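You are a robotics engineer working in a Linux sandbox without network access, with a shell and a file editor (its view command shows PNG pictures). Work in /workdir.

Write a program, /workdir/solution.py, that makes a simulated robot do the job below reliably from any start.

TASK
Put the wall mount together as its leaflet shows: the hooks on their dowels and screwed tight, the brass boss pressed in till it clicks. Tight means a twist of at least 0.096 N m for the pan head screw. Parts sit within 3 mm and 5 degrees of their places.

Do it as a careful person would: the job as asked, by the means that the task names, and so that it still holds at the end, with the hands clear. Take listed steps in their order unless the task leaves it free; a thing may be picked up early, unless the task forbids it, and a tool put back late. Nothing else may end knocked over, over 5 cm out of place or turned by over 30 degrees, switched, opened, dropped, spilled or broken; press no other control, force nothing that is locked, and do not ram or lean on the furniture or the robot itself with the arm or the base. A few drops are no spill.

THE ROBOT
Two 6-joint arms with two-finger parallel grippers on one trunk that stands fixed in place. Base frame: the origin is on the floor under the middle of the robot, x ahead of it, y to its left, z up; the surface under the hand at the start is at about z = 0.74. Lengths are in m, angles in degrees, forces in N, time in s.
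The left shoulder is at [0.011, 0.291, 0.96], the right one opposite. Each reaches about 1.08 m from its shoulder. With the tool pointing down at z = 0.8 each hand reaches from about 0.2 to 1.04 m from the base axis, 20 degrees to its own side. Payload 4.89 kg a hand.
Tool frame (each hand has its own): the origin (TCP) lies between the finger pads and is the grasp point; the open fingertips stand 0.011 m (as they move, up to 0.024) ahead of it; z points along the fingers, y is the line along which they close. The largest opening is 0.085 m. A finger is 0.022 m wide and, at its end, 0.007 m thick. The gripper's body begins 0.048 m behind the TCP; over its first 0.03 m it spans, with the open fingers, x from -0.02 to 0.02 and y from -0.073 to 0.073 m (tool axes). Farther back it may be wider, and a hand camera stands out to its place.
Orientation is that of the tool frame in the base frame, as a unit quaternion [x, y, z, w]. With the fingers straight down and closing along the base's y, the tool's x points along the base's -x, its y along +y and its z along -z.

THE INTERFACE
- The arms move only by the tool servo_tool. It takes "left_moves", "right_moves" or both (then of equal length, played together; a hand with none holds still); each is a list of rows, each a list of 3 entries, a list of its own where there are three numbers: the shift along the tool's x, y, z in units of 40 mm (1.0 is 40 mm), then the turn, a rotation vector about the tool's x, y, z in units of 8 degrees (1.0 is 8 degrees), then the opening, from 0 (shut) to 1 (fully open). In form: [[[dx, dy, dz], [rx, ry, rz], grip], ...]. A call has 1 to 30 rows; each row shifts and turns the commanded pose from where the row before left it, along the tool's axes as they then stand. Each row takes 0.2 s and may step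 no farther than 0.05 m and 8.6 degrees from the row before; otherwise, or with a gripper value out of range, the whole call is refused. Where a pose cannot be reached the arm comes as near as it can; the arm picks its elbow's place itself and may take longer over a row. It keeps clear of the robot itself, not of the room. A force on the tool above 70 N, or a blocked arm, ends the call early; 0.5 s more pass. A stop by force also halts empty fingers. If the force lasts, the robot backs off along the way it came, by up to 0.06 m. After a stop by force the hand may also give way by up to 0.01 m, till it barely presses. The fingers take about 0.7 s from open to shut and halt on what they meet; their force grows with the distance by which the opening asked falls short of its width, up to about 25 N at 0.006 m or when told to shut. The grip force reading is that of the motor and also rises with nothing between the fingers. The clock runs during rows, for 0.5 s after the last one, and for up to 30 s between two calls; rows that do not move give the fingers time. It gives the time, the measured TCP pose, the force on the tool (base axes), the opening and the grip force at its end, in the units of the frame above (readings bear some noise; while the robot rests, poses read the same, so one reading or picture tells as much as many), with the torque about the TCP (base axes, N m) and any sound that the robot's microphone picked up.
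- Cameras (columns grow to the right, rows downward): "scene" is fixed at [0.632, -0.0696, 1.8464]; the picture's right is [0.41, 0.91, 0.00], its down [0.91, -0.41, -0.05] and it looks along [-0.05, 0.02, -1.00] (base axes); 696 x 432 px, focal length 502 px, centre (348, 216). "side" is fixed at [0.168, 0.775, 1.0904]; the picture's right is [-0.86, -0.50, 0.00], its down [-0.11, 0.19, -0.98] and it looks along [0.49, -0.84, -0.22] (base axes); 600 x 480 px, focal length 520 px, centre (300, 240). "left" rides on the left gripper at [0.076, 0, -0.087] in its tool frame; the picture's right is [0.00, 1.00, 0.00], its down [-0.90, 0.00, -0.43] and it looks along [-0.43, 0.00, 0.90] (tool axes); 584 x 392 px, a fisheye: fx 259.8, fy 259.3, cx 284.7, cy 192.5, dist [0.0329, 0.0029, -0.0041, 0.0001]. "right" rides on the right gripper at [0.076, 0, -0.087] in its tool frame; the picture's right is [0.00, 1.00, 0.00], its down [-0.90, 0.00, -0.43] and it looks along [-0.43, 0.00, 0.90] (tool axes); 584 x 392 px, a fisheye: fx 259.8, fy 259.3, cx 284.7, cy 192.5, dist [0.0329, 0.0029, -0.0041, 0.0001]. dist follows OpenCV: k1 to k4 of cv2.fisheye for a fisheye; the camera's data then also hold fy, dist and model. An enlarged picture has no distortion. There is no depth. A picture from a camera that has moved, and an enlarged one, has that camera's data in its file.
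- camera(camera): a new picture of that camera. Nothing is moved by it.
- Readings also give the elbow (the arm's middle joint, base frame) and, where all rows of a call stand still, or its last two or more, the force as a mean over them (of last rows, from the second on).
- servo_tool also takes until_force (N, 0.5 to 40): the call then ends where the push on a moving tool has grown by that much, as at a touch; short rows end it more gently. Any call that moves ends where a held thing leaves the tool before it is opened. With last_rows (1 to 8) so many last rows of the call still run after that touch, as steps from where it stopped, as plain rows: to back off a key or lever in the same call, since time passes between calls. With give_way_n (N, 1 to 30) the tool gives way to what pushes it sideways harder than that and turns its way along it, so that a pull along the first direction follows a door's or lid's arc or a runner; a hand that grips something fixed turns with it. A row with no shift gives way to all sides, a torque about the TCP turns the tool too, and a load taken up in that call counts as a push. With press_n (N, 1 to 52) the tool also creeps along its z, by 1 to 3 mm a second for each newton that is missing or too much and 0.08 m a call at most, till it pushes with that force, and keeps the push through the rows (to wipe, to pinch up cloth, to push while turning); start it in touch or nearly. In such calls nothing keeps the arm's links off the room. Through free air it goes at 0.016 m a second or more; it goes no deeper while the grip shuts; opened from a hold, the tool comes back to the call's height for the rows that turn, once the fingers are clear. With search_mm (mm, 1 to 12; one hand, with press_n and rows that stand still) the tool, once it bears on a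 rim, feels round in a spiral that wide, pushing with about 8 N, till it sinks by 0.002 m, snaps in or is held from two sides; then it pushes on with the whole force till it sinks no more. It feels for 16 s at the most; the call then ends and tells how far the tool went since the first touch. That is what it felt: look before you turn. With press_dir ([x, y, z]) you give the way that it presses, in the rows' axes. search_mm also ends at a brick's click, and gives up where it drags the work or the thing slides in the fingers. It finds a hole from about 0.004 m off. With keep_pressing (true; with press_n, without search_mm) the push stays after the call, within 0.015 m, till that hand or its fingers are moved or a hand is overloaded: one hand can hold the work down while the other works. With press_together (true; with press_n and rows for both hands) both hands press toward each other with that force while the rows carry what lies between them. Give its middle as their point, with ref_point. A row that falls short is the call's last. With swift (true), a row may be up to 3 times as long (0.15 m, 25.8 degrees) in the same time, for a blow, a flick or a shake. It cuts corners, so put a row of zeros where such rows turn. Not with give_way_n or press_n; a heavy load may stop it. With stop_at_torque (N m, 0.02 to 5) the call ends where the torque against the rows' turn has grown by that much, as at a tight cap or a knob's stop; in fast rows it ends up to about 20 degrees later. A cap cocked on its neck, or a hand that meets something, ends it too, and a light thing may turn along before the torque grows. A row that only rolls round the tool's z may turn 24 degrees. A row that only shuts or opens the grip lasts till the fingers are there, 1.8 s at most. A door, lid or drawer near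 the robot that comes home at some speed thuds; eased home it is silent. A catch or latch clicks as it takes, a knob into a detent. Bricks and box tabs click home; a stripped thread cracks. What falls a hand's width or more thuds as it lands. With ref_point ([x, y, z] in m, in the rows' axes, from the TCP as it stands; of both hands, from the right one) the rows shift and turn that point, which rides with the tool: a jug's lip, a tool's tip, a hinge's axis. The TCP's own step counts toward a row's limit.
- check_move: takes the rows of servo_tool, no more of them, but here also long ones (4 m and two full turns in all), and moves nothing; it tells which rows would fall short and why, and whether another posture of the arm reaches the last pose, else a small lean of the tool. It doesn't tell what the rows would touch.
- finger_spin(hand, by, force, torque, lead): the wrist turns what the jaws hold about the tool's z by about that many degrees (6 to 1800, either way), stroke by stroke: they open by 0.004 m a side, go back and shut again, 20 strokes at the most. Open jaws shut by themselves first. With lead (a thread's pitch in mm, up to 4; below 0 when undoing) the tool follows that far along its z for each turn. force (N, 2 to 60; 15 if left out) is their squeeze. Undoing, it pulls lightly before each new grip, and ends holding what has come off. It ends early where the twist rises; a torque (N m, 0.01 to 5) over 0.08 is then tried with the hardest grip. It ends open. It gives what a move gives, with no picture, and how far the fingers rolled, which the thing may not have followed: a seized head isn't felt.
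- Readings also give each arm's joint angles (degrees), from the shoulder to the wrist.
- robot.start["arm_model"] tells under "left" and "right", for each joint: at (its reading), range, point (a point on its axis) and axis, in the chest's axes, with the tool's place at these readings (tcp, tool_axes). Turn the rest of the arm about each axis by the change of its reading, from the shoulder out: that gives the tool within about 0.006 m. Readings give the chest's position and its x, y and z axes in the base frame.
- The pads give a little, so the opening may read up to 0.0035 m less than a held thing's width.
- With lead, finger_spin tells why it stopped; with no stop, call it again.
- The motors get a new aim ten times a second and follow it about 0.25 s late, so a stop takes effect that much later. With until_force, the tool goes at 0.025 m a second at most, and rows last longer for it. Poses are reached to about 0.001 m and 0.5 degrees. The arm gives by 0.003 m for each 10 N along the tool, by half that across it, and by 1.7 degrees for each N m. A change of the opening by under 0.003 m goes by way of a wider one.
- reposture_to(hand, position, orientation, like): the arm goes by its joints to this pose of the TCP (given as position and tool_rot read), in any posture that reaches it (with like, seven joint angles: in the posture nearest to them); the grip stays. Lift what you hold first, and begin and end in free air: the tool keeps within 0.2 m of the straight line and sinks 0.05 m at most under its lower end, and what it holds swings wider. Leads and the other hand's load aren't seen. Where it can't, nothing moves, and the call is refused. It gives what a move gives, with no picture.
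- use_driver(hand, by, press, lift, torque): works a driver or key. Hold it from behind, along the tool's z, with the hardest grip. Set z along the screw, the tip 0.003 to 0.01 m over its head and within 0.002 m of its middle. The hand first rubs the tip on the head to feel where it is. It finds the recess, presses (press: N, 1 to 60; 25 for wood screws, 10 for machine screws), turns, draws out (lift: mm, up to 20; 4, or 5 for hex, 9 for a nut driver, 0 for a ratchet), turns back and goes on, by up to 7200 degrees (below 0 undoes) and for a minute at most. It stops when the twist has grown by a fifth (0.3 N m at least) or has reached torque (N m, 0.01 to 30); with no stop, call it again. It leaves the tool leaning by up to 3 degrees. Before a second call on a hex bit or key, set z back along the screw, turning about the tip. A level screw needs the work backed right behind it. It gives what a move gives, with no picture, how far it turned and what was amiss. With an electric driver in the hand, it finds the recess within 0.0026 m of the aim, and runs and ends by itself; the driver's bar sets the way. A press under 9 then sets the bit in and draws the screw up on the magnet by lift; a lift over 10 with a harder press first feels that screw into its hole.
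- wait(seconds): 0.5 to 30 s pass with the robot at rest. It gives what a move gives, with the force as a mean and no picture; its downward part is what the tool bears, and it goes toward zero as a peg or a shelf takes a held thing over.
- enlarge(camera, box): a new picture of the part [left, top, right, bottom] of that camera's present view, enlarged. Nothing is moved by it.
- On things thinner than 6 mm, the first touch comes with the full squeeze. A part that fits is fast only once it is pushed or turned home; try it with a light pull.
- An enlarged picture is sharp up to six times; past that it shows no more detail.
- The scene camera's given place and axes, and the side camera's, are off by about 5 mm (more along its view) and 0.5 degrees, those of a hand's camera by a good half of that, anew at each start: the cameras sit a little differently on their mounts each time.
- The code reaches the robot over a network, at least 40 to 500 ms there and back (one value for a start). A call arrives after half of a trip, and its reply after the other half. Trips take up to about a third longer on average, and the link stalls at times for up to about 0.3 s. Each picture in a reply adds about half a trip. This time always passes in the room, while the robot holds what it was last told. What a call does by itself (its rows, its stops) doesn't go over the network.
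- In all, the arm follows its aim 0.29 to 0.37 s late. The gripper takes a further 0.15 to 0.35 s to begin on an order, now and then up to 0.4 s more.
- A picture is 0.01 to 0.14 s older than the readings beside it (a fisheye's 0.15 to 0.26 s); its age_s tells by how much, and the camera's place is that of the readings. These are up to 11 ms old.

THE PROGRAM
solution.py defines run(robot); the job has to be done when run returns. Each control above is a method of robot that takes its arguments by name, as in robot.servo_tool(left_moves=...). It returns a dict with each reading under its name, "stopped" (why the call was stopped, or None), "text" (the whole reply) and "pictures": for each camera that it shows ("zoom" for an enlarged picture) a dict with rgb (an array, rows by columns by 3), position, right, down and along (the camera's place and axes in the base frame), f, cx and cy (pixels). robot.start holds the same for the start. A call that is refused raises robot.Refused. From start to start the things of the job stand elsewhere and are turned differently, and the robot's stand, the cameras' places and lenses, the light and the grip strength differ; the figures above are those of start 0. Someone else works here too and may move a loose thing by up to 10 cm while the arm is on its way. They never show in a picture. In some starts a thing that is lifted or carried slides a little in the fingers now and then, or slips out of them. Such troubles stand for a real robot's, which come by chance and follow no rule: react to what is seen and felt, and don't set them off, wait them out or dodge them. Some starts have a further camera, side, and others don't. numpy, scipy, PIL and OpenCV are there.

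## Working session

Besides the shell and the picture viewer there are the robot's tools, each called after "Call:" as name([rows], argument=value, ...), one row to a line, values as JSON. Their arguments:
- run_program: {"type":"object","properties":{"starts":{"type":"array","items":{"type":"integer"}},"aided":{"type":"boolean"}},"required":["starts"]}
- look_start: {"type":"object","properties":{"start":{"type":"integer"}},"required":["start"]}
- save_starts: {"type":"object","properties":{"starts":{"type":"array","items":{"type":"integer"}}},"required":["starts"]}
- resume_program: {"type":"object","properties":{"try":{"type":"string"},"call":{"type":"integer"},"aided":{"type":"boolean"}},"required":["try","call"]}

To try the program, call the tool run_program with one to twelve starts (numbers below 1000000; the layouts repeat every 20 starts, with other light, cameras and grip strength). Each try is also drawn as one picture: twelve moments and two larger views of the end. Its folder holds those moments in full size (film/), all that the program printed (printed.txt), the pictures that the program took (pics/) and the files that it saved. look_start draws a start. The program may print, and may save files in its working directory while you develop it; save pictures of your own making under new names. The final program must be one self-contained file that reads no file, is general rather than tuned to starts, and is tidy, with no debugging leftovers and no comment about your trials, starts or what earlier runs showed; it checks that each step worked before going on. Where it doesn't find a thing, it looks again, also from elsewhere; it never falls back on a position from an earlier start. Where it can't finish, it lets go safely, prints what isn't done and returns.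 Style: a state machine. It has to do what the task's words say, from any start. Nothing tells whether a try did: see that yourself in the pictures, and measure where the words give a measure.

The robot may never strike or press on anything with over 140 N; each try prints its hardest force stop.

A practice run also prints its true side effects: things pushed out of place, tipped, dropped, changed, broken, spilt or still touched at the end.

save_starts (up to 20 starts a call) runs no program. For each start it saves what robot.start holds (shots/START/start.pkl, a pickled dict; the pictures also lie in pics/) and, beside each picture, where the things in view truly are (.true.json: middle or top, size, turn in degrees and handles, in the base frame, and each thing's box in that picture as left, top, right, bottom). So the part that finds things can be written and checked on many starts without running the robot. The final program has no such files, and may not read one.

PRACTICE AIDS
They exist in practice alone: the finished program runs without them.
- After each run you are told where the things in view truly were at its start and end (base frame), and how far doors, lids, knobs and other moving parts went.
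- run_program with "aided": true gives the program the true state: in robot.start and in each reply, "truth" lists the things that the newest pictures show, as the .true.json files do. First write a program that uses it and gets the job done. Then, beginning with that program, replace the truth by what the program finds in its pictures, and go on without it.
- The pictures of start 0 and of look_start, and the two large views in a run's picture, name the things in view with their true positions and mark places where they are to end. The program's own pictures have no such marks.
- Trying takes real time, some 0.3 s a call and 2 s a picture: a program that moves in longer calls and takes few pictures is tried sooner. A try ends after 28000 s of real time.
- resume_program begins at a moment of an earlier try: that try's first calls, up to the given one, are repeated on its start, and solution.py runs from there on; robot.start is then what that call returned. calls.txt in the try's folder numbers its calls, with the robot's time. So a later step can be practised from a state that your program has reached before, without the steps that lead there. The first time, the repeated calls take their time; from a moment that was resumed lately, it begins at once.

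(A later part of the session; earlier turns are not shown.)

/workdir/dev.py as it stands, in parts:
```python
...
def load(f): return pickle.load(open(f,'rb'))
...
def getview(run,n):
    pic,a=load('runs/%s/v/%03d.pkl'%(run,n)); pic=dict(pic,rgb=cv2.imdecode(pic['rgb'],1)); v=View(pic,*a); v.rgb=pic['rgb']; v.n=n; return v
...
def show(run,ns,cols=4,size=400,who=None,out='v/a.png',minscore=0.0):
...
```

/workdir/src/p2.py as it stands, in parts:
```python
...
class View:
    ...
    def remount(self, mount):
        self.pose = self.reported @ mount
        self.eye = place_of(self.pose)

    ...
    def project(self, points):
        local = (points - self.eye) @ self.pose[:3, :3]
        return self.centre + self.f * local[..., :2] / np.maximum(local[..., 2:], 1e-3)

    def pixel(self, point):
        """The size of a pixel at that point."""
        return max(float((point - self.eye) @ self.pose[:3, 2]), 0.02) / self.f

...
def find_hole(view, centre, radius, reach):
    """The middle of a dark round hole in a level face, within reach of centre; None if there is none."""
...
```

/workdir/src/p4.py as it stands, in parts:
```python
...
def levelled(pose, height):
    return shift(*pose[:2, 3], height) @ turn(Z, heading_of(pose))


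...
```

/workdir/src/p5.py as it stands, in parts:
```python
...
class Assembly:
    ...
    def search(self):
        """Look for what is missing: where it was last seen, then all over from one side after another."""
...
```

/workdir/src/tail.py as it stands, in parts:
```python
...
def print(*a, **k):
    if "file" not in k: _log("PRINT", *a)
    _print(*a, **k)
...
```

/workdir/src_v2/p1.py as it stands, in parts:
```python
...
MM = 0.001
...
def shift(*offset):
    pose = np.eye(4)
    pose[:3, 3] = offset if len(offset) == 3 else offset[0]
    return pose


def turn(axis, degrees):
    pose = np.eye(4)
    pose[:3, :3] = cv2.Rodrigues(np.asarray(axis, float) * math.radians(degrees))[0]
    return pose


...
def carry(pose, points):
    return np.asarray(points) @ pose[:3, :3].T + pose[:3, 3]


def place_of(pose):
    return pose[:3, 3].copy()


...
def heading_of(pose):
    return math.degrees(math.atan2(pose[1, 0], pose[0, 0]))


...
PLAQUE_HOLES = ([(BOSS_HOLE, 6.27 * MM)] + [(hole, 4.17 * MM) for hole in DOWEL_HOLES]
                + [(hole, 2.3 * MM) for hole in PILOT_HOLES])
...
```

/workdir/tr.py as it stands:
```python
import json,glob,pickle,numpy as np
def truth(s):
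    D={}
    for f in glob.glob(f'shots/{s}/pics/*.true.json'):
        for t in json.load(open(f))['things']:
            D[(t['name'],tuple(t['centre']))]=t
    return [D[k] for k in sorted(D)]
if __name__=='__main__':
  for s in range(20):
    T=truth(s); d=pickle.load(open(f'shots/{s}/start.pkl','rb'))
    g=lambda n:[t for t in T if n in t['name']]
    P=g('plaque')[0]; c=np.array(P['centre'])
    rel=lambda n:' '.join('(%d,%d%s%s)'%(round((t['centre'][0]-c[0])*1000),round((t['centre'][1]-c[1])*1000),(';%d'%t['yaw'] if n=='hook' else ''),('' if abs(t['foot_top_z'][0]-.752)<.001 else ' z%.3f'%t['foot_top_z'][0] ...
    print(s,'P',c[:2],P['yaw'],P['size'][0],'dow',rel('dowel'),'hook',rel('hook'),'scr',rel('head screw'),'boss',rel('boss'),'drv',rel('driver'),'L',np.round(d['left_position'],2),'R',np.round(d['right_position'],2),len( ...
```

```bash
cd /workdir; grep -h " cal " runs/016_start*/log.txt | cut -c1-120; awk '/== AIM put on the left hook/{s=1} s' runs/016_start26/log.txt | grep -v "pic " | cut -c1-200 | head -36
```

```text
  19.9 cal right [-2.52  2.4  -1.48] [ 0.05 -0.14 -0.03] [762.48 -48.94 771.39] 0.03530015522984211
  41.7 cal left [ 1.29 -2.15 -5.1 ] [ 0.06 -0.08 -0.08] [762.78 -49.81 770.37] 0.10596591317836118
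  17.0 cal right [ 2.07 -2.14 -2.25] [-0.07 -0.07  0.07] [662.31  50.75 769.84] 0.040985129607388655
  35.2 cal left [ 2.14 -0.71 -0.56] [ 0.31  0.26 -0.13] [662.56  49.43 770.02] -0.11722742262971293
  13.7 cal right [ 0.85  0.9  -3.48] [-0.17  0.01 -0.23] [463.27 -49.3  771.2 ] -0.08428165441505195
  31.0 cal left [ 0.45 -0.19  1.  ] [-0.08 -0.01  0.25] [462.55 -49.92 768.87] -0.1265072901263156
  16.8 cal right [-0.88  0.59  4.22] [ 0.04  0.12 -0.03] [713.3  -99.11 770.47] 0.36803581564457066
  34.9 cal left [1.92 3.5  4.16] [-0.06  0.25  0.06] [713.31 -99.96 771.25] 0.2085104339831212
  13.4 cal right [-3.83  1.06 -4.95] [ 0.02  0.26 -0.29] [ 764.19 -150.46  770.7 ] 0.09535394737048748
  29.6 cal left [ 2.15  1.38 -1.25] [ 0.4  -0.93  0.65] [ 763.04 -150.68  771.4 ] -1.1514078347750412
  16.4 cal right [-0.61 -1.24  4.27] [-0.15 -0.05  0.42] [ 714.09 -100.18  770.39] 0.0614043842568099
  36.5 cal left [ 0.76 -0.61 -2.09] [ 0.17 -0.17  0.31] [ 713.17 -100.25  770.59] -0.06604737396709084
  14.1 cal right [-1.93 -0.32  1.24] [ 0.28  0.44 -0.03] [764.17 -49.8  771.25] 0.09696637071490281
  31.6 cal left [-1.8  -0.06 -0.3 ] [ 0.04 -0.12  0.14] [763.08 -49.85 771.15] 0.023904507448053808
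  14.4 cal right [ 1.6   1.53 -3.77] [ 0.01  0.16 -0.31] [ 763.94 -100.44  771.  ] 0.09312034593742302
  32.0 cal left [-1.2   3.44  5.1 ] [-0.18 -0.14  0.09] [763.56 -99.87 769.43] 0.08118275669753708
  15.0 cal right [ 0.26  2.06 -1.81] [ 0.03 -0.23  0.44] [764.44 -99.7  771.61] -0.3362989141033615
  33.3 cal left [ 2.98 -0.21  1.7 ] [ 0.01 -0.02 -0.09] [763.01 -99.39 770.04] -0.13407217822151415
  16.8 cal right [-0.69 -0.69  0.68] [-0.04  0.21 -0.01] [662.68 -50.37 769.97] 0.18742358477650314
  37.5 cal left [-1.07 -3.57 -1.11] [ 0.18  0.11 -0.1 ] [663.4  -50.53 769.3 ] 0.19196150644823504
 214.1 == AIM put on the left hook
 217.5     #127 servo_ r n11  at [-346.4 -327.1  308.1] F[0.  0.4 0.5] T[ 0.    0.   -0.03] w29.7 
 217.5         err [-3.5  1.8 -1.1] [ 0.   -0.34 -0.46]
 220.4     #128 servo_ l n11  at [ 3.1 97.8 97.4] F[-0.1  0.1  0. ] T[-0.05 -0.03  0.  ] w19.0 
 220.4         err [-0.38  0.39 -0.84] [-0.21 -0.05 -0.1 ]
 224.8     #129 servo_ r n17  at [ 82.8 -69.7 200.7] F[-0.1  0.1 -0.6] T[-0.01  0.01  0.02] w84.9 
 224.8         err [-1.35  0.02  0.74] [-0.13 -0.05 -0.13]
 224.8       fit find DOWEL [41] 0.54 seen 1.00 at [  4.73  73.1  -14.68] d [-0.51 -0.22  0.  ] dr [0. 0. 0.]
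 224.8       mark 41 (array([-0.51, -0.22,  0.  ]), array([ 4.89, 73.18, 15.32]))
 224.8       fit find DOWEL [42] 0.63 seen 1.00 at [  8.89  73.58 -14.68] d [3.65 0.26 0.  ] dr [0. 0. 0.]
 224.8       mark 42 (array([3.65, 0.26, 0.  ]), array([ 9.06, 73.66, 15.32]))
 224.8       fit fit_held HOOK [41, 42] 0.40 seen 0.79 at [11.24 98.45 28.29] d [ 5.87  1.01 -1.66] dr [ 0.47 -2.94 -0.02]
 224.8       fit fit_held HOOK [41, 42] 0.15 seen 0.81 at [11.76 98.85 28.21] d [-27.03   1.71 -13.55] dr [ 0.47 16.42  0.73]
 224.8       fit fit_held HOOK [41, 42] 0.20 seen 0.85 at [ 0.15 98.   21.84] d [ 28.93   0.19 -17.57] dr [  0.09 -17.86  -1.52]
 224.8 truth [('dowel', [5.0, -71.0, 0.0], -170.0, 0), ('hook', [-10.0, 98.0, 63.0], -90.0, 3), ('dowel', [5.0, 73.0, 0.0], -153.0, 0), ('hook', [-11.0, -71.0, 36.0], -91.0, 0), ('screw', [-156.0, -11
 224.8 cpu 9.0
 224.8 == INSERT put on the left hook
 234.3     #132 servo_ l n3  at [ 0.  72.6 85.6] F[-0.4  0.7 -0.8] T[-0.04  0.02  0.  ] w19.0 
 234.3         err [-0.45 -0.14 -1.59] [-0.18  0.11 -0.12]
 235.4     #133 servo_ l n2  at [ 1.  72.5 86.6] F[-0.2 -0.6  0. ] T[-0.02  0.02 -0.01] w19.0 
 235.4         err [ 0.55 -0.24 -0.59] [-0.06  0.11 -0.13]
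 236.4     #134 servo_ l n2  at [ 0.1 72.5 87.6] F[-0.4  0.6 -0.1] T[ 0.   -0.03  0.01] w19.0 
 236.4         err [-0.35 -0.24  0.41] [ 0.39 -0.   -0.14]
 237.5     #135 servo_ l n2  at [ 0.1 72.5 87.4] F[ 0.8  0.5 -0.1] T[-0.04  0.04 -0.03] w19.0 
 237.5         err [-0.35 -0.24  0.21] [-0.17  0.11  0.33]
 238.6     #136 servo_ l n2  at [ 0.4 72.5 87.4] F[0.  0.9 0.7] T[ 0.02 -0.07  0.01] w19.0 
 238.6         err [-0.05 -0.24  0.21] [-0.18 -0.35 -0.12]
 240.2     #137 servo_ l n7 {'until_force': 3} at [ 0.4 72.7 84.3] F[ 1.1 -0.5  1.5] T[0.02 0.01 0.  ] w19.0 {'stopped': 'stopped in row 5 (left hand): the force on the tool changed by as much as was 
 240.2         err [-0.05 -0.04  4.11] [-0.18 -0.35 -0.12]
 241.3     #138 servo_ l n2  at [ 0.3 72.8 88.1] F[ 0.5 -0.8 -0.3] T[-0.01  0.02  0.01] w19.0 
 241.3         err [-0.15  0.06  0.04] [-0.18 -0.35 -0.12]
 242.3     #139 servo_ l n2  at [ 0.4 72.5 87.1] F[ 0.2 -0.5 -0.2] T[ 0.    0.01 -0.01] w19.0 
 242.3         err [-0.05 -0.24 -0.09] [-0.18 -0.35 -0.12]
 243.4     #140 servo_ l n2  at [ 0.7 73.6 87.9] F[ 0.   0.7 -0.2] T[ 0.03 -0.01 -0.01] w19.0 
 243.4         err [0.25 0.86 0.71] [ 0.39 -0.   -0.14]
 244.5     #141 servo_ l n2  at [ 0.5 72.4 87.6] F[ 0.2 -0.1 -0.7] T[-0.01 -0.01  0.02] w19.0 
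```

```bash
cd /workdir; sed -n '/cal right/,/cal left/p' runs/016_start26/log.txt | grep -v "err \|servo" | cut -c1-170; cat > t15.py <<'E'
from dev import *
import re
def calviews(run):
    out={}; cur=[]
    for l in open('runs/%s/log.txt'%run):
        m=re.search(r'pic (\d+) (left|right)',l)
        if m: cur.append(int(m[1]))
        m=re.search(r' cal (\w+) ',l)
        if m: out[m[1]]=cur; cur=[]
        if len(out)==2: return out
def sights(run,ns):
    fits=load('runs/%s/fits.pkl'%run); S=[]
    for n in ns:
        f=max([f for f in fits if f[0]==[n] and f[1]=='PLAQUE'],key=lambda f:f[3]); v=getview(run,n)
        if f[3]<.25: continue
        for hole,radius in PLAQUE_HOLES:
            seen=find_hole(v,carry(f[2],hole),radius,2.5*MM)
            if seen is not None: S.append((v,hole,v.project(seen),(seen-carry(f[2],hole))*1e3))
        P=f[2]
    return S,levelled(P,.7705)
def solve(S,plaque,loss='soft_l1'):
    mp=lambda x:(shift(x[:3] * MM) @ turn(x[3:6], 1), shift(x[6:9] * MM) @ plaque @ turn(Z, x[9]))
    def misfit(x):
        mount, pose = mp(x); errors = [x[:6] / (3, 3, 5, 0.3, 0.3, 0.3), x[8:9] / 1.0]
        for view, hole, uv, _ in S:
            view.remount(mount); errors.append((view.project(carry(pose, hole)) - uv) * view.pixel(carry(pose, hole)) / (0.2 * MM))
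        return np.concatenate(errors)
    r=least_squares(misfit,np.zeros(10),loss=loss); return r.x,mp(r.x)[1],r.fun[7:].reshape(-1,2)*.2
if __name__=='__main__':
    run=sys.argv[1]
    for arm,ns in calviews(run).items():
        S,P=sights(run,ns); x,p,res=solve(S,P); print(arm,x[:6],place_of(p)*1e3,heading_of(p))
        for s,r in zip(S,res): print('  ',s[0].n,s[1][:2]*1e3,s[3][:2],r)
    show(run,ns,cols=4,size=400)
E
python3 t15.py 016_start26 | tail -22
```

```text
  13.4 cal right [-3.83  1.06 -4.95] [ 0.02  0.26 -0.29] [ 764.19 -150.46  770.7 ] 0.09535394737048748
  20.1     pic 6 left f712
  20.1       fit sight_plaque PLAQUE [6] 0.73 seen 0.80 at [ 0.93 -0.33  1.38] d [0.73 0.13 1.68] dr [-0.23 -0.69  0.01]
  20.1       fit sight_plaque PLAQUE [6] 0.74 seen 0.80 at [ 0.93 -0.34  1.36] d [-1.76  2.62  1.67] dr [-0.24 -0.69  0.01]
  23.7     pic 7 left f689
  23.7       fit sight_plaque PLAQUE [7] 0.75 seen 0.74 at [ 0.05  1.18 -0.28] d [-0.88  1.53  0.02] dr [ 0.2  -0.6  -0.22]
  23.7       fit sight_plaque PLAQUE [7] 0.75 seen 0.74 at [ 0.05  1.18 -0.28] d [-0.88 -0.97  0.02] dr [ 0.2  -0.6  -0.22]
  26.2     pic 8 left f704
  26.2       fit sight_plaque PLAQUE [8] 0.68 seen 0.76 at [-0.17  0.53  2.29] d [-0.23 -0.65  2.6 ] dr [ 0.27 -0.71  0.17]
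  26.2       fit sight_plaque PLAQUE [8] 0.68 seen 0.76 at [-0.17  0.53  2.29] d [-0.23  1.84  2.59] dr [ 0.27 -0.71  0.17]
  29.6     pic 9 left f623
  29.6       fit sight_plaque PLAQUE [9] 0.65 seen 0.80 at [-0.04 -0.83  1.45] d [ 0.14 -1.36  1.75] dr [-0.07  0.19 -0.19]
  29.6       fit sight_plaque PLAQUE [9] 0.65 seen 0.80 at [-0.04 -0.83  1.45] d [0.14 1.14 1.75] dr [-0.07  0.18 -0.19]
  29.6 cal left [ 2.15  1.38 -1.25] [ 0.4  -0.93  0.65] [ 763.04 -150.68  771.4 ] -1.1514078347750412
   5 [-40.2 -72. ] [0.46 0.02] [-0.21 -0.11]
left [ 2.15  1.31 -1.19  0.4  -0.92  0.65] [ 763.04 -150.68  771.32] -1.1481332328690899
   6 [-12.2   0. ] [0.05 0.15] [-0.13 -0.33]
   6 [ 4.8 72. ] [-0.09 -0.2 ] [-0.05 -0.33]
   6 [  4.8 -72. ] [-0.02  0.43] [-0.27 -0.45]
   6 [-40.2  72. ] [ 0.2  -0.27] [ 0.06 -0.25]
   6 [-40.2 -72. ] [0.2 0.2] [-0.2  -0.34]
   7 [-12.2   0. ] [ 0.17 -0.02] [0.05 0.26]
   7 [ 4.8 72. ] [-0.05 -0.16] [0.17 0.16]
   7 [  4.8 -72. ] [-0.04  0.2 ] [-0.11  0.55]
   7 [-40.2  72. ] [ 0.37 -0.05] [ 0.12 -0.01]
   7 [-40.2 -72. ] [0.4  0.03] [-0.15  0.36]
   8 [-12.2   0. ] [0.24 0.09] [-0.06 -0.06]
   8 [ 4.8 72. ] [ 0.1  -0.54] [-0.29  0.02]
   8 [  4.8 -72. ] [0.09 0.46] [ 0.07 -0.24]
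   8 [-40.2  72. ] [ 0.54 -0.44] [-0.2   0.17]
   8 [-40.2 -72. ] [0.49 0.36] [ 0.21 -0.24]
   9 [-12.2   0. ] [0.1  0.26] [0.08 0.11]
   9 [ 4.8 72. ] [-0.15 -0.5 ] [ 0.05 -0.02]
   9 [  4.8 -72. ] [-0.09  0.61] [0.19 0.17]
   9 [-40.2  72. ] [ 0.38 -0.39] [0.13 0.09]
   9 [-40.2 -72. ] [0.34 0.88] [0.2  0.23]
```

View /workdir/v/a.png

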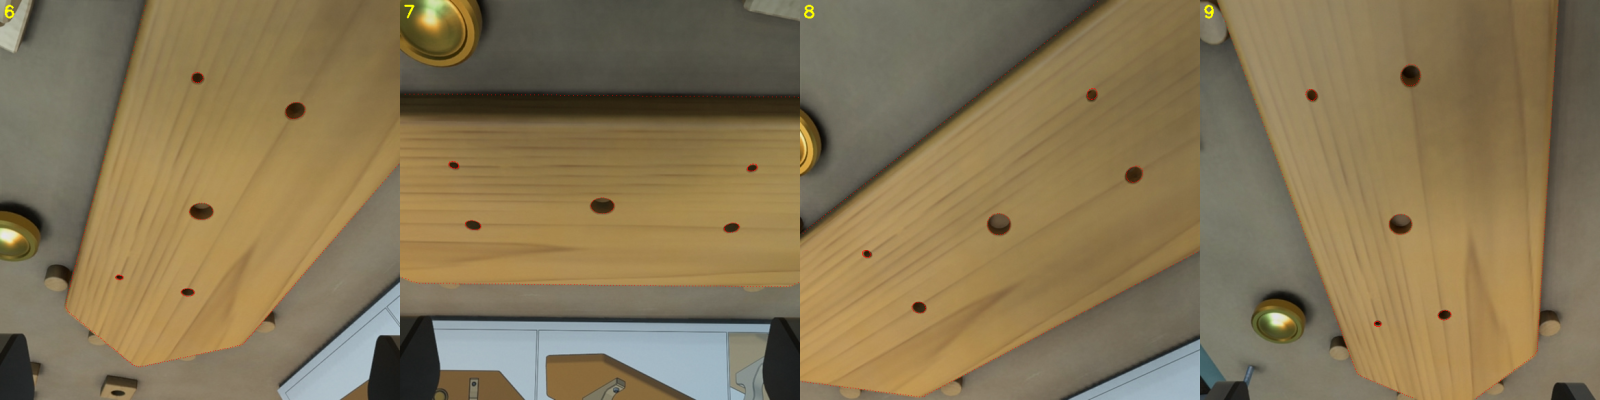

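```bash
cd /workdir && wc -l src/*.py && cat src/p4.py
```

```text
  290 src/p1.py
  282 src/p2.py
  435 src/p3.py
  332 src/p4.py
  526 src/p5.py
  121 src/tail.py
 1986 total


# ---------------------------------------------------------------- moving and looking

class Hands:
    """Moves the arms and takes their pictures."""

    def __init__(self, robot):
        self.robot = robot
        self.arms = [Arm(name, robot.start) for name in ("left", "right")]
        self.workplace = None
        self.heard = ""
        self.observer_shift = np.zeros(3)

    def other(self, arm):
        return self.arms[arm is self.arms[0]]

    def missing(self):
        """The kinds of part of which one is neither in a hand nor at a known place."""
        known = self.workplace.parts + [arm.grasp.part for arm in self.arms if arm.grasp]
        return [kind for kind in KINDS if sum(part.kind is kind for part in known) < kind.count]

    def call(self, control, **arguments):
        reply = getattr(self.robot, control)(**arguments)
        for arm in self.arms:
            arm.read(reply)
        self.heard += reply.get("heard") or ""
        return reply

    def follow(self, arm, poses, **options):
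        """Send the hand through the poses and let it come to rest; tells why it stopped short, if it did."""
        steps = [inverse(before) @ pose for before, pose in zip([arm.aim, *poses], poses)] + [np.eye(4)]
        rows = [[(place_of(step) / 0.04).tolist(), (turn_vector(step) / 8).tolist(), arm.opening / FULL_OPENING]
                for step in steps]
        for first in range(0, len(rows), 30):
            stopped = self.call("servo_tool", **{arm.name + "_moves": rows[first:first + 30]}, **options)["stopped"]
            if stopped:
                arm.aim = arm.pose
                return stopped
        arm.aim = [arm.aim, *poses][-1]
        return None

    def move(self, arm, poses):
        stopped = self.follow(arm, poses)
        if stopped or np.linalg.norm(place_of(arm.pose) - place_of(arm.aim)) > 0.015:
            arm.aim = arm.pose
            raise Mishap(f"the {arm.name} hand did not get through: {stopped}")
        self.check_hold(arm)

    def check_hold(self, arm):
        if arm.grasp and not arm.opening and not arm.holds():
            raise Mishap(f"the {arm.grasp.part.kind.name} has left the fingers")

    def go(self, arm, goal, step=0.02):
        """Move in a straight line."""
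        self.move(arm, arm.between(arm.aim, goal, step, 8))

    def travel(self, arm, goal):
        """Move over whatever is in the way, with the other arm out of it."""
        other = self.other(arm)
        route = Room(self.workplace).route(arm, goal)
        if route is None:
            raise Mishap(f"the {arm.name} hand finds no way")
        if goal is not arm.rest and too_close(arm, route, other, other.aim):
            self.travel(other, other.rest)
        self.move(arm, route)

    def settle(self, arm, goal, tolerance):
        """Go to the pose and take out what the readings show to be left over."""
        self.go(arm, goal)
        for _ in range(4):
            error = goal @ inverse(arm.pose)
            miss = place_of(goal) - place_of(arm.pose)
            if np.linalg.norm(miss * (1, 1, 0.5)) < tolerance and np.linalg.norm(turn_vector(error)) < 0.35:
                break
            arm.aim = placed(turn(turn_vector(error), -0.7) @ goal, place_of(goal) - 0.7 * miss)
            self.go(arm, goal)

    def lower(self, arm, level, force, step):
        """Go straight down to this height of the tool; tells whether something stopped the hand before."""
        goal = raised(arm.aim, level - arm.aim[2, 3])
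        before = arm.force[2]
        stopped = self.follow(arm, arm.between(arm.aim, goal, step, 8), until_force=force)
        if stopped:
            arm.aim = raised(goal, arm.pose[2, 3] - level - max(arm.force[2] - before, 0) * GIVE)
        self.check_hold(arm)
        return bool(stopped)

    def grip(self, arm, opening):
        arm.opening = opening
        self.follow(arm, [])

    def weigh(self, arm):
        """What the resting hand bears."""
        return -np.mean([self.call("wait", seconds=0.5)[arm.name + "_wrist_force"][2] for _ in range(3)])

    def look(self, arm, point, span):
        """An enlarged view, about span wide at the point, from this arm's camera."""
        lens, local = arm.lens, carry(inverse(arm.pose @ CAMERA), point)
        size = np.array(lens["rgb"].shape[1::-1])
        angle = math.atan2(math.hypot(*local[:2]), local[2])
        centre = (lens["cx"], lens["cy"]) + lens["f"] * angle * (1 + lens["dist"][0] * angle ** 2) * unit(local[:2])
        half = np.clip(lens["f"] * math.atan(span / 2 / np.linalg.norm(local)), size[0] / 12, 160)
        centre = np.clip(centre, half + 1, size - half - 1)
        reply = self.robot.enlarge(camera=arm.name, box=np.r_[centre - half, centre + half].tolist())
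        self.heard += reply.get("heard") or ""
        return View(reply["pictures"]["zoom"], arm.mount, [(each.pose, hand_boxes(each.width)) for each in self.arms])

    def look_twice(self, arm, point, span):
        """Views from this hand and from the other one, whose place is put right by what was last found of it."""
        views = [self.look(each, point, span) for each in (arm, self.other(arm))]
        views[1].displace(self.observer_shift)
        return views

    def look_from(self, point, heading, slope, distance, span):
        """A view of the point from whichever empty hand gets to that viewpoint more easily; None if neither does."""
        goal, room = viewpoint(point, heading, slope, distance), Room(self.workplace)
        arms = [arm for arm in self.arms if not arm.grasp and arm.reaches(goal)
                and min(room.gaps(arm, goal, FULL_OPENING)) > 0.015 and room.route(arm, goal)]
        if not arms:
            return None, None
        arm = min(arms, key=lambda arm: awkwardness(arm, goal))
        arm.opening = FULL_OPENING
        try:
            self.travel(arm, goal)
        except Mishap as trouble:
            print(f"A viewpoint is passed over: {trouble}")
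            return None, None
        return arm, self.look(arm, point, span)

    def watch(self, arm, tool, points, from_elsewhere):
        """Bring the other hand to where it sees the points from the side while this hand is at that pose."""
        other, centre, room = self.other(arm), points.mean(0), Room(self.workplace)
        own_sight = unit(centre - place_of(tool @ CAMERA))
        things = self.workplace.things() + ([(arm.grasp.part.kind.shape, tool @ arm.grasp.held)] if arm.grasp else [])

        def merit(post):
            camera = post @ CAMERA
            eye, sight = place_of(camera), unit(centre - place_of(camera))
            if from_elsewhere and apart(place_of(post), place_of(other.aim)) < 0.07:
                return 0.0
            if (sight @ camera[:3, 2] < 0.88 or not other.reaches(post) or too_close(arm, [tool], other, post)
                    or min(room.gaps(other, post, FULL_OPENING)) < 0.015):
                return -1.0
            hands = [(tool, hand_boxes(arm.width)), (post, hand_boxes(FULL_OPENING))]
            seen = 1 - (hidden(points, eye, things) | behind_hands(points, eye, hands)).mean()
            return seen ** 2 * np.linalg.norm(np.cross(sight, own_sight)) * min(0.36 / np.linalg.norm(centre - eye), 1)

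        posts = [viewpoint(centre, -other.side * heading, slope, distance)
                 for heading in (75, 90, 60, 105, 45, 120, 30) for slope in (55, 45) for distance in (0.34, 0.39)]
        best = max(posts, key=merit)
        if merit(best) > max(1.25 * merit(other.aim), 0):
            other.opening = FULL_OPENING
            self.travel(other, best)


def sight_plaque(view, plaque, others=()):
    """Fit the plaque in a close view, up to 3 cm from where it is thought to be."""
    spots = place_of(plaque) + lattice((-0.03, -0.03, 0), (0.03, 0.03, 0), 2.5 * MM)
    rests = [turn(Z, heading) @ placed(plaque, (0, 0, 0)) for heading in (-1.5, 0, 1.5)]
    fits = [fit([view], PLAQUE, guess, [5, 5, 5, 0.3, 0.3, 2], 6 * MM, others=others)
            for guess in [plaque] + scan(view, PLAQUE, rests, spots, 2.5 * MM, 3)]
    return max(fits, key=lambda found: found.score)


def levelled(pose, height):
    return shift(*pose[:2, 3], height) @ turn(Z, heading_of(pose))


def calibrate(hands, arm, veer):
    """Find how this arm's camera sits on its hand, from views of the plaque's holes; gives the plaque's pose."""
    plaque, sightings = hands.workplace.plaque, []
    for heading, slope, distance in ((-70, 45, 0.26), (0, 15, 0.22), (55, 35, 0.23), (0, 48, 0.25),
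                                     (-35, 25, 0.27), (-100, 30, 0.24)):
        centre = carry(plaque, BOSS_HOLE)
        goal = viewpoint(centre, arm.side * heading + veer, slope, distance)
        if len({view for view, _, _ in sightings}) == 4 or not arm.reaches(goal):
            continue
        hands.travel(arm, goal)
        view = hands.look(arm, centre, 0.2)
        found = sight_plaque(view, plaque)
        if found.score < 0.25:
            continue
        plaque = levelled(found.pose, plaque[2, 3])
        for hole, radius in PLAQUE_HOLES:
            seen = find_hole(view, carry(found.pose, hole), radius, 2.5 * MM)
            if seen is not None:
                sightings.append((view, hole, view.project(seen)))
    if len(sightings) < 11:
        raise Mishap(f"the {arm.name} camera shows too few of the plaque's holes")

    def mount_and_plaque(x):
        return shift(x[:3] * MM) @ turn(x[3:6], 1), shift(x[6:9] * MM) @ plaque @ turn(Z, x[9])

    def misfit(x):
        mount, pose = mount_and_plaque(x)
        errors = [x[:6] / (3, 3, 5, 0.3, 0.3, 0.3), x[8:9] / 1.0]
        for view, hole, uv in sightings:
            view.remount(mount)
            errors.append((view.project(carry(pose, hole)) - uv) * view.pixel(carry(pose, hole)) / (0.2 * MM))
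        return np.concatenate(errors)

    arm.mount, plaque = mount_and_plaque(least_squares(misfit, np.zeros(10), loss="soft_l1").x)
    return plaque


# ---------------------------------------------------------------- finding the parts

SURE = 0.4


def refit(view, workplace, part, reach):
    """Fit a resting part again near where it was."""
    shape, others = part.kind.shape, workplace.things(but=part)
    if part.kind is DRIVERS and part.upright:
        bore = carry(workplace.board, STAND_SPOT) + STAND.high[2] * Z
        return fit([view], shape, part.pose, [1, 1, 0, 1, 1, 0], reach, frame=shift(bore), others=others)
    freedom = [reach / MM, reach / MM, 0, 0, 0, 0 if part.kind.round and part.upright else 6]
    return fit([view], shape, part.pose, freedom, reach, shift(part.middle), others=others)


def identify(view, workplace, kind, middle):
    """The best fit, in a close view, of a part that stands or lies in any way about there."""
    spots = workplace.spots(middle, 4 * kind.grain, kind.grain)
    guesses = [guess for rests in [kind.standing, *np.array_split(kind.fallen, 8)]
               for guess in scan(view, kind.shape, rests, spots, kind.grain, 1)]
    fits = [refit(view, workplace, Part(kind, guess), kind.grain) for guess in guesses]
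    return max(fits, key=lambda found: found.score * (found.seen > 0.45), default=Fit(None, 0, 0))


def plausible(view, workplace, kind, pose):
    """Whether a part could be there: it has the right colour, is on the table and is not inside something else."""
    body = carry(pose, 0.7 * kind.shape.cloud + 0.3 * kind.shape.middle)
    board = carry(workplace.board, lattice((-0.18, -0.42, BOARD), (0.13, 0.42, BOARD), 0.01))
    board = board[view.shows(board) & (workplace.floor(board) < workplace.board[2, 3] - 0.01)]
    if len(board) > 30 and not kind.redness[0] < view.redness(body) - view.redness(board) < kind.redness[1]:
        return False
    x, y, z = carry(inverse(workplace.board), body).T
    if x.mean() < -0.22 or ((x > 0.15) & (np.abs(y) < 0.2)).mean() > 0.5:
        return False
    return not any(shape.inside(carry(inverse(other), body)).mean() > 0.15 for shape, other in workplace.things())


def look_over(hands, arm, view, centre, reach, fallen=False):
    """Bring the list of parts up to date: drop what has gone from this view, and search it for what is missing."""
    workplace = hands.workplace
    for part in [part for part in workplace.parts if part.loose]:
        found = refit(view, workplace, part, 3 * MM)
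        if found.seen > 0.75 and found.score < 0.2:
            found = refit(hands.look(arm, part.middle, 3 * part.kind.shape.radius), workplace, part, 3 * MM)
            if found.score < 0.2:
                workplace.parts.remove(part)
    if not hands.missing():
        return
    for shape, pose in workplace.things():
        found = fit([view], shape, pose, [1.5, 1.5, 0, 0, 0, 0], 2 * MM)
        view.discount(visible_edges(view, shape, found.pose)[0], MM)
    for kind in hands.missing():
        rests = kind.standing + kind.fallen * fallen
        guesses = scan(view, kind.shape, rests, workplace.spots(centre, reach, kind.grain), kind.grain, 8)
        fits = [refit(view, workplace, Part(kind, pose), kind.grain) for pose in guesses]
        fits = sorted((found for found in fits if found.seen > 0.45 and found.score > 0.22), key=lambda found: -found.score)
        for found in fits[:4]:
            if kind in hands.missing() and plausible(view, workplace, kind, found.pose):
                part = Part(kind, found.pose)
                close = hands.look(arm, part.middle, 3 * kind.shape.radius)
                found = identify(close, workplace, kind, part.middle) if fallen else refit(close, workplace, part, 2 * MM)
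                if found.seen > 0.45 and found.score > SURE + 0.08 * (tilt_of(found.pose) > 12):
                    workplace.parts.append(Part(kind, found.pose))
                    view.discount(visible_edges(view, kind.shape, found.pose)[0], MM)


def find_leaning(views, workplace, kind, centre):
    """Find a part that lies or leans in any way near the centre, from views on several sides."""
    shape, things, freedom = kind.shape, workplace.things(), [3, 3, 3, 8, 8, 8]
    tips = [turn((x, y, 0), 1) for x, y in lattice((-30, -30), (30, 30), 10) if math.hypot(x, y) < 33]
    rests = [resting(shape, tip @ rest) for rest in kind.standing + kind.fallen for tip in tips]
    best = Fit(None, 0, 0)
    for view in views:
        for guess in scan(view, shape, rests, workplace.spots(centre, 0.08, kind.grain), kind.grain, 3):
            slides = np.arange(-0.021, 0.03, SLIDE_STEP)[:, None] * unit(view.eye - carry(guess, shape.middle))
            pose = pin_down(views, shape, [guess], slides, freedom, shape.middle, others=things).pose
            found = fit(views, shape, pose, freedom, kind.grain, shift(carry(pose, shape.middle)), others=things)
            if found.score > best.score and found.seen > 0.5 and plausible(view, workplace, kind, found.pose):
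                best = found
    return best


@dataclass
class Mark:
    """What a part is aimed at: a hole's mouth, or the top of a part that stands in a hole."""
    centre: np.ndarray
    radius: float
    part: Part = None

    @property
    def outline(self):
        return self.centre + (self.radius + MM) * ring_of(12) + MM * Z

    def find(self, view, others):
        if not self.part:
            return find_hole(view, self.centre, self.radius, 5 * MM)
        shape, slides = self.part.kind.shape, lattice((-3, -3, 0), (3, 3, 0), 1) * SLIDE_STEP
        found = pin_down([view], shape, [self.part.pose], slides, [2, 2, 0, 0, 0, 0],
                         floor=self.centre[2] - 8 * MM, others=others)
        return carry(found.pose, shape.high[2] * Z) if found.score > 0.25 and found.seen > 0.4 else None


def fit_held(views, arm, others):
    """Find the part between the fingers, where it may have slid or swung."""
    grasp = arm.grasp
    pose = arm.pose @ grasp.held
    frame = placed(arm.pose, carry(pose, grasp.point))
    step = min(math.degrees(SLIDE_STEP / np.linalg.norm(grasp.point)), 4)
    slides = lattice((-8, 0, -5), (8, 0, 13), 1) * SLIDE_STEP @ arm.pose[:3, :3].T
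    rock = 1 if grasp.part.upright else 3
    fits = []
    for middle in (0, -24, 24):
        swings = step * (middle + np.array(sorted(range(-12, 13), key=abs)))
        poses = [frame @ turn(Y, angle) @ inverse(frame) @ pose for angle in swings]
        fits.append(pin_down(views, grasp.part.kind.shape, poses, slides, [2, 1, 2, rock, step, rock],
                             grasp.point, arm.pose, others=others))
        if fits[-1].score > SURE:
            break
    return max(fits, key=lambda found: found.score - 0.08 * (found is not fits[0]))


def fit_seated(views, part, home, depth, **cover):
    """Find a part that is at home or stands up to depth above it."""
    slides = lattice((-3, -3, -1), (3, 3, depth / SLIDE_STEP + 1), 1) * SLIDE_STEP
    freedom = [1.5, 1.5, 2, 1.5, 1.5, 0 if part.kind.round else 2]
    return pin_down(views, part.kind.shape, [home], slides, freedom, **cover)
```

```bash
cd /workdir && cat t15.py && cat ed.py && cat build.sh
```

```text
from dev import *
import re
def calviews(run):
    out={}; cur=[]
    for l in open('runs/%s/log.txt'%run):
        m=re.search(r'pic (\d+) (left|right)',l)
        if m: cur.append(int(m[1]))
        m=re.search(r' cal (\w+) ',l)
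        if m: out[m[1]]=cur; cur=[]
        if len(out)==2: return out
def sights(run,ns):
    fits=load('runs/%s/fits.pkl'%run); S=[]
    for n in ns:
        f=max([f for f in fits if f[0]==[n] and f[1]=='PLAQUE'],key=lambda f:f[3]); v=getview(run,n)
        if f[3]<.25: continue
        for hole,radius in PLAQUE_HOLES:
            seen=find_hole(v,carry(f[2],hole),radius,2.5*MM)
            if seen is not None: S.append((v,hole,v.project(seen),(seen-carry(f[2],hole))*1e3))
        P=f[2]
    return S,levelled(P,.7705)
def solve(S,plaque,loss='soft_l1'):
    mp=lambda x:(shift(x[:3] * MM) @ turn(x[3:6], 1), shift(x[6:9] * MM) @ plaque @ turn(Z, x[9]))
    def misfit(x):
        mount, pose = mp(x); errors = [x[:6] / (3, 3, 5, 0.3, 0.3, 0.3), x[8:9] / 1.0]
        for view, hole, uv, _ in S:
            view.remount(mount); errors.append((view.project(carry(pose, hole)) - uv) * view.pixel(carry(pose, hole)) / (0.2 * MM))
        return np.concatenate(errors)
    r=least_squares(misfit,np.zeros(10),loss=loss); return r.x,mp(r.x)[1],r.fun[7:].reshape(-1,2)*.2
if __name__=='__main__':
    run=sys.argv[1]
    for arm,ns in calviews(run).items():
        S,P=sights(run,ns); x,p,res=solve(S,P); print(arm,x[:6],place_of(p)*1e3,heading_of(p))
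        for s,r in zip(S,res): print('  ',s[0].n,s[1][:2]*1e3,s[3][:2],r)
    show(run,ns,cols=4,size=400)
def sub(f,a,b,n=1):
    s=open(f).read(); assert s.count(a)==n,(f,a,s.count(a)); open(f,'w').write(s.replace(a,b))
p1,p2,p3,p4,p5=['/workdir/src/p%d.py'%k for k in (1,2,3,4,5)]
tail='/workdir/src/tail.py'
#!/bin/sh
cd /workdir; cat src/p[0-9].py > solution.py; [ "$1" = final ] || cat src/tail.py >> solution.py; python3 -m py_compile solution.py; wc -l solution.py
```

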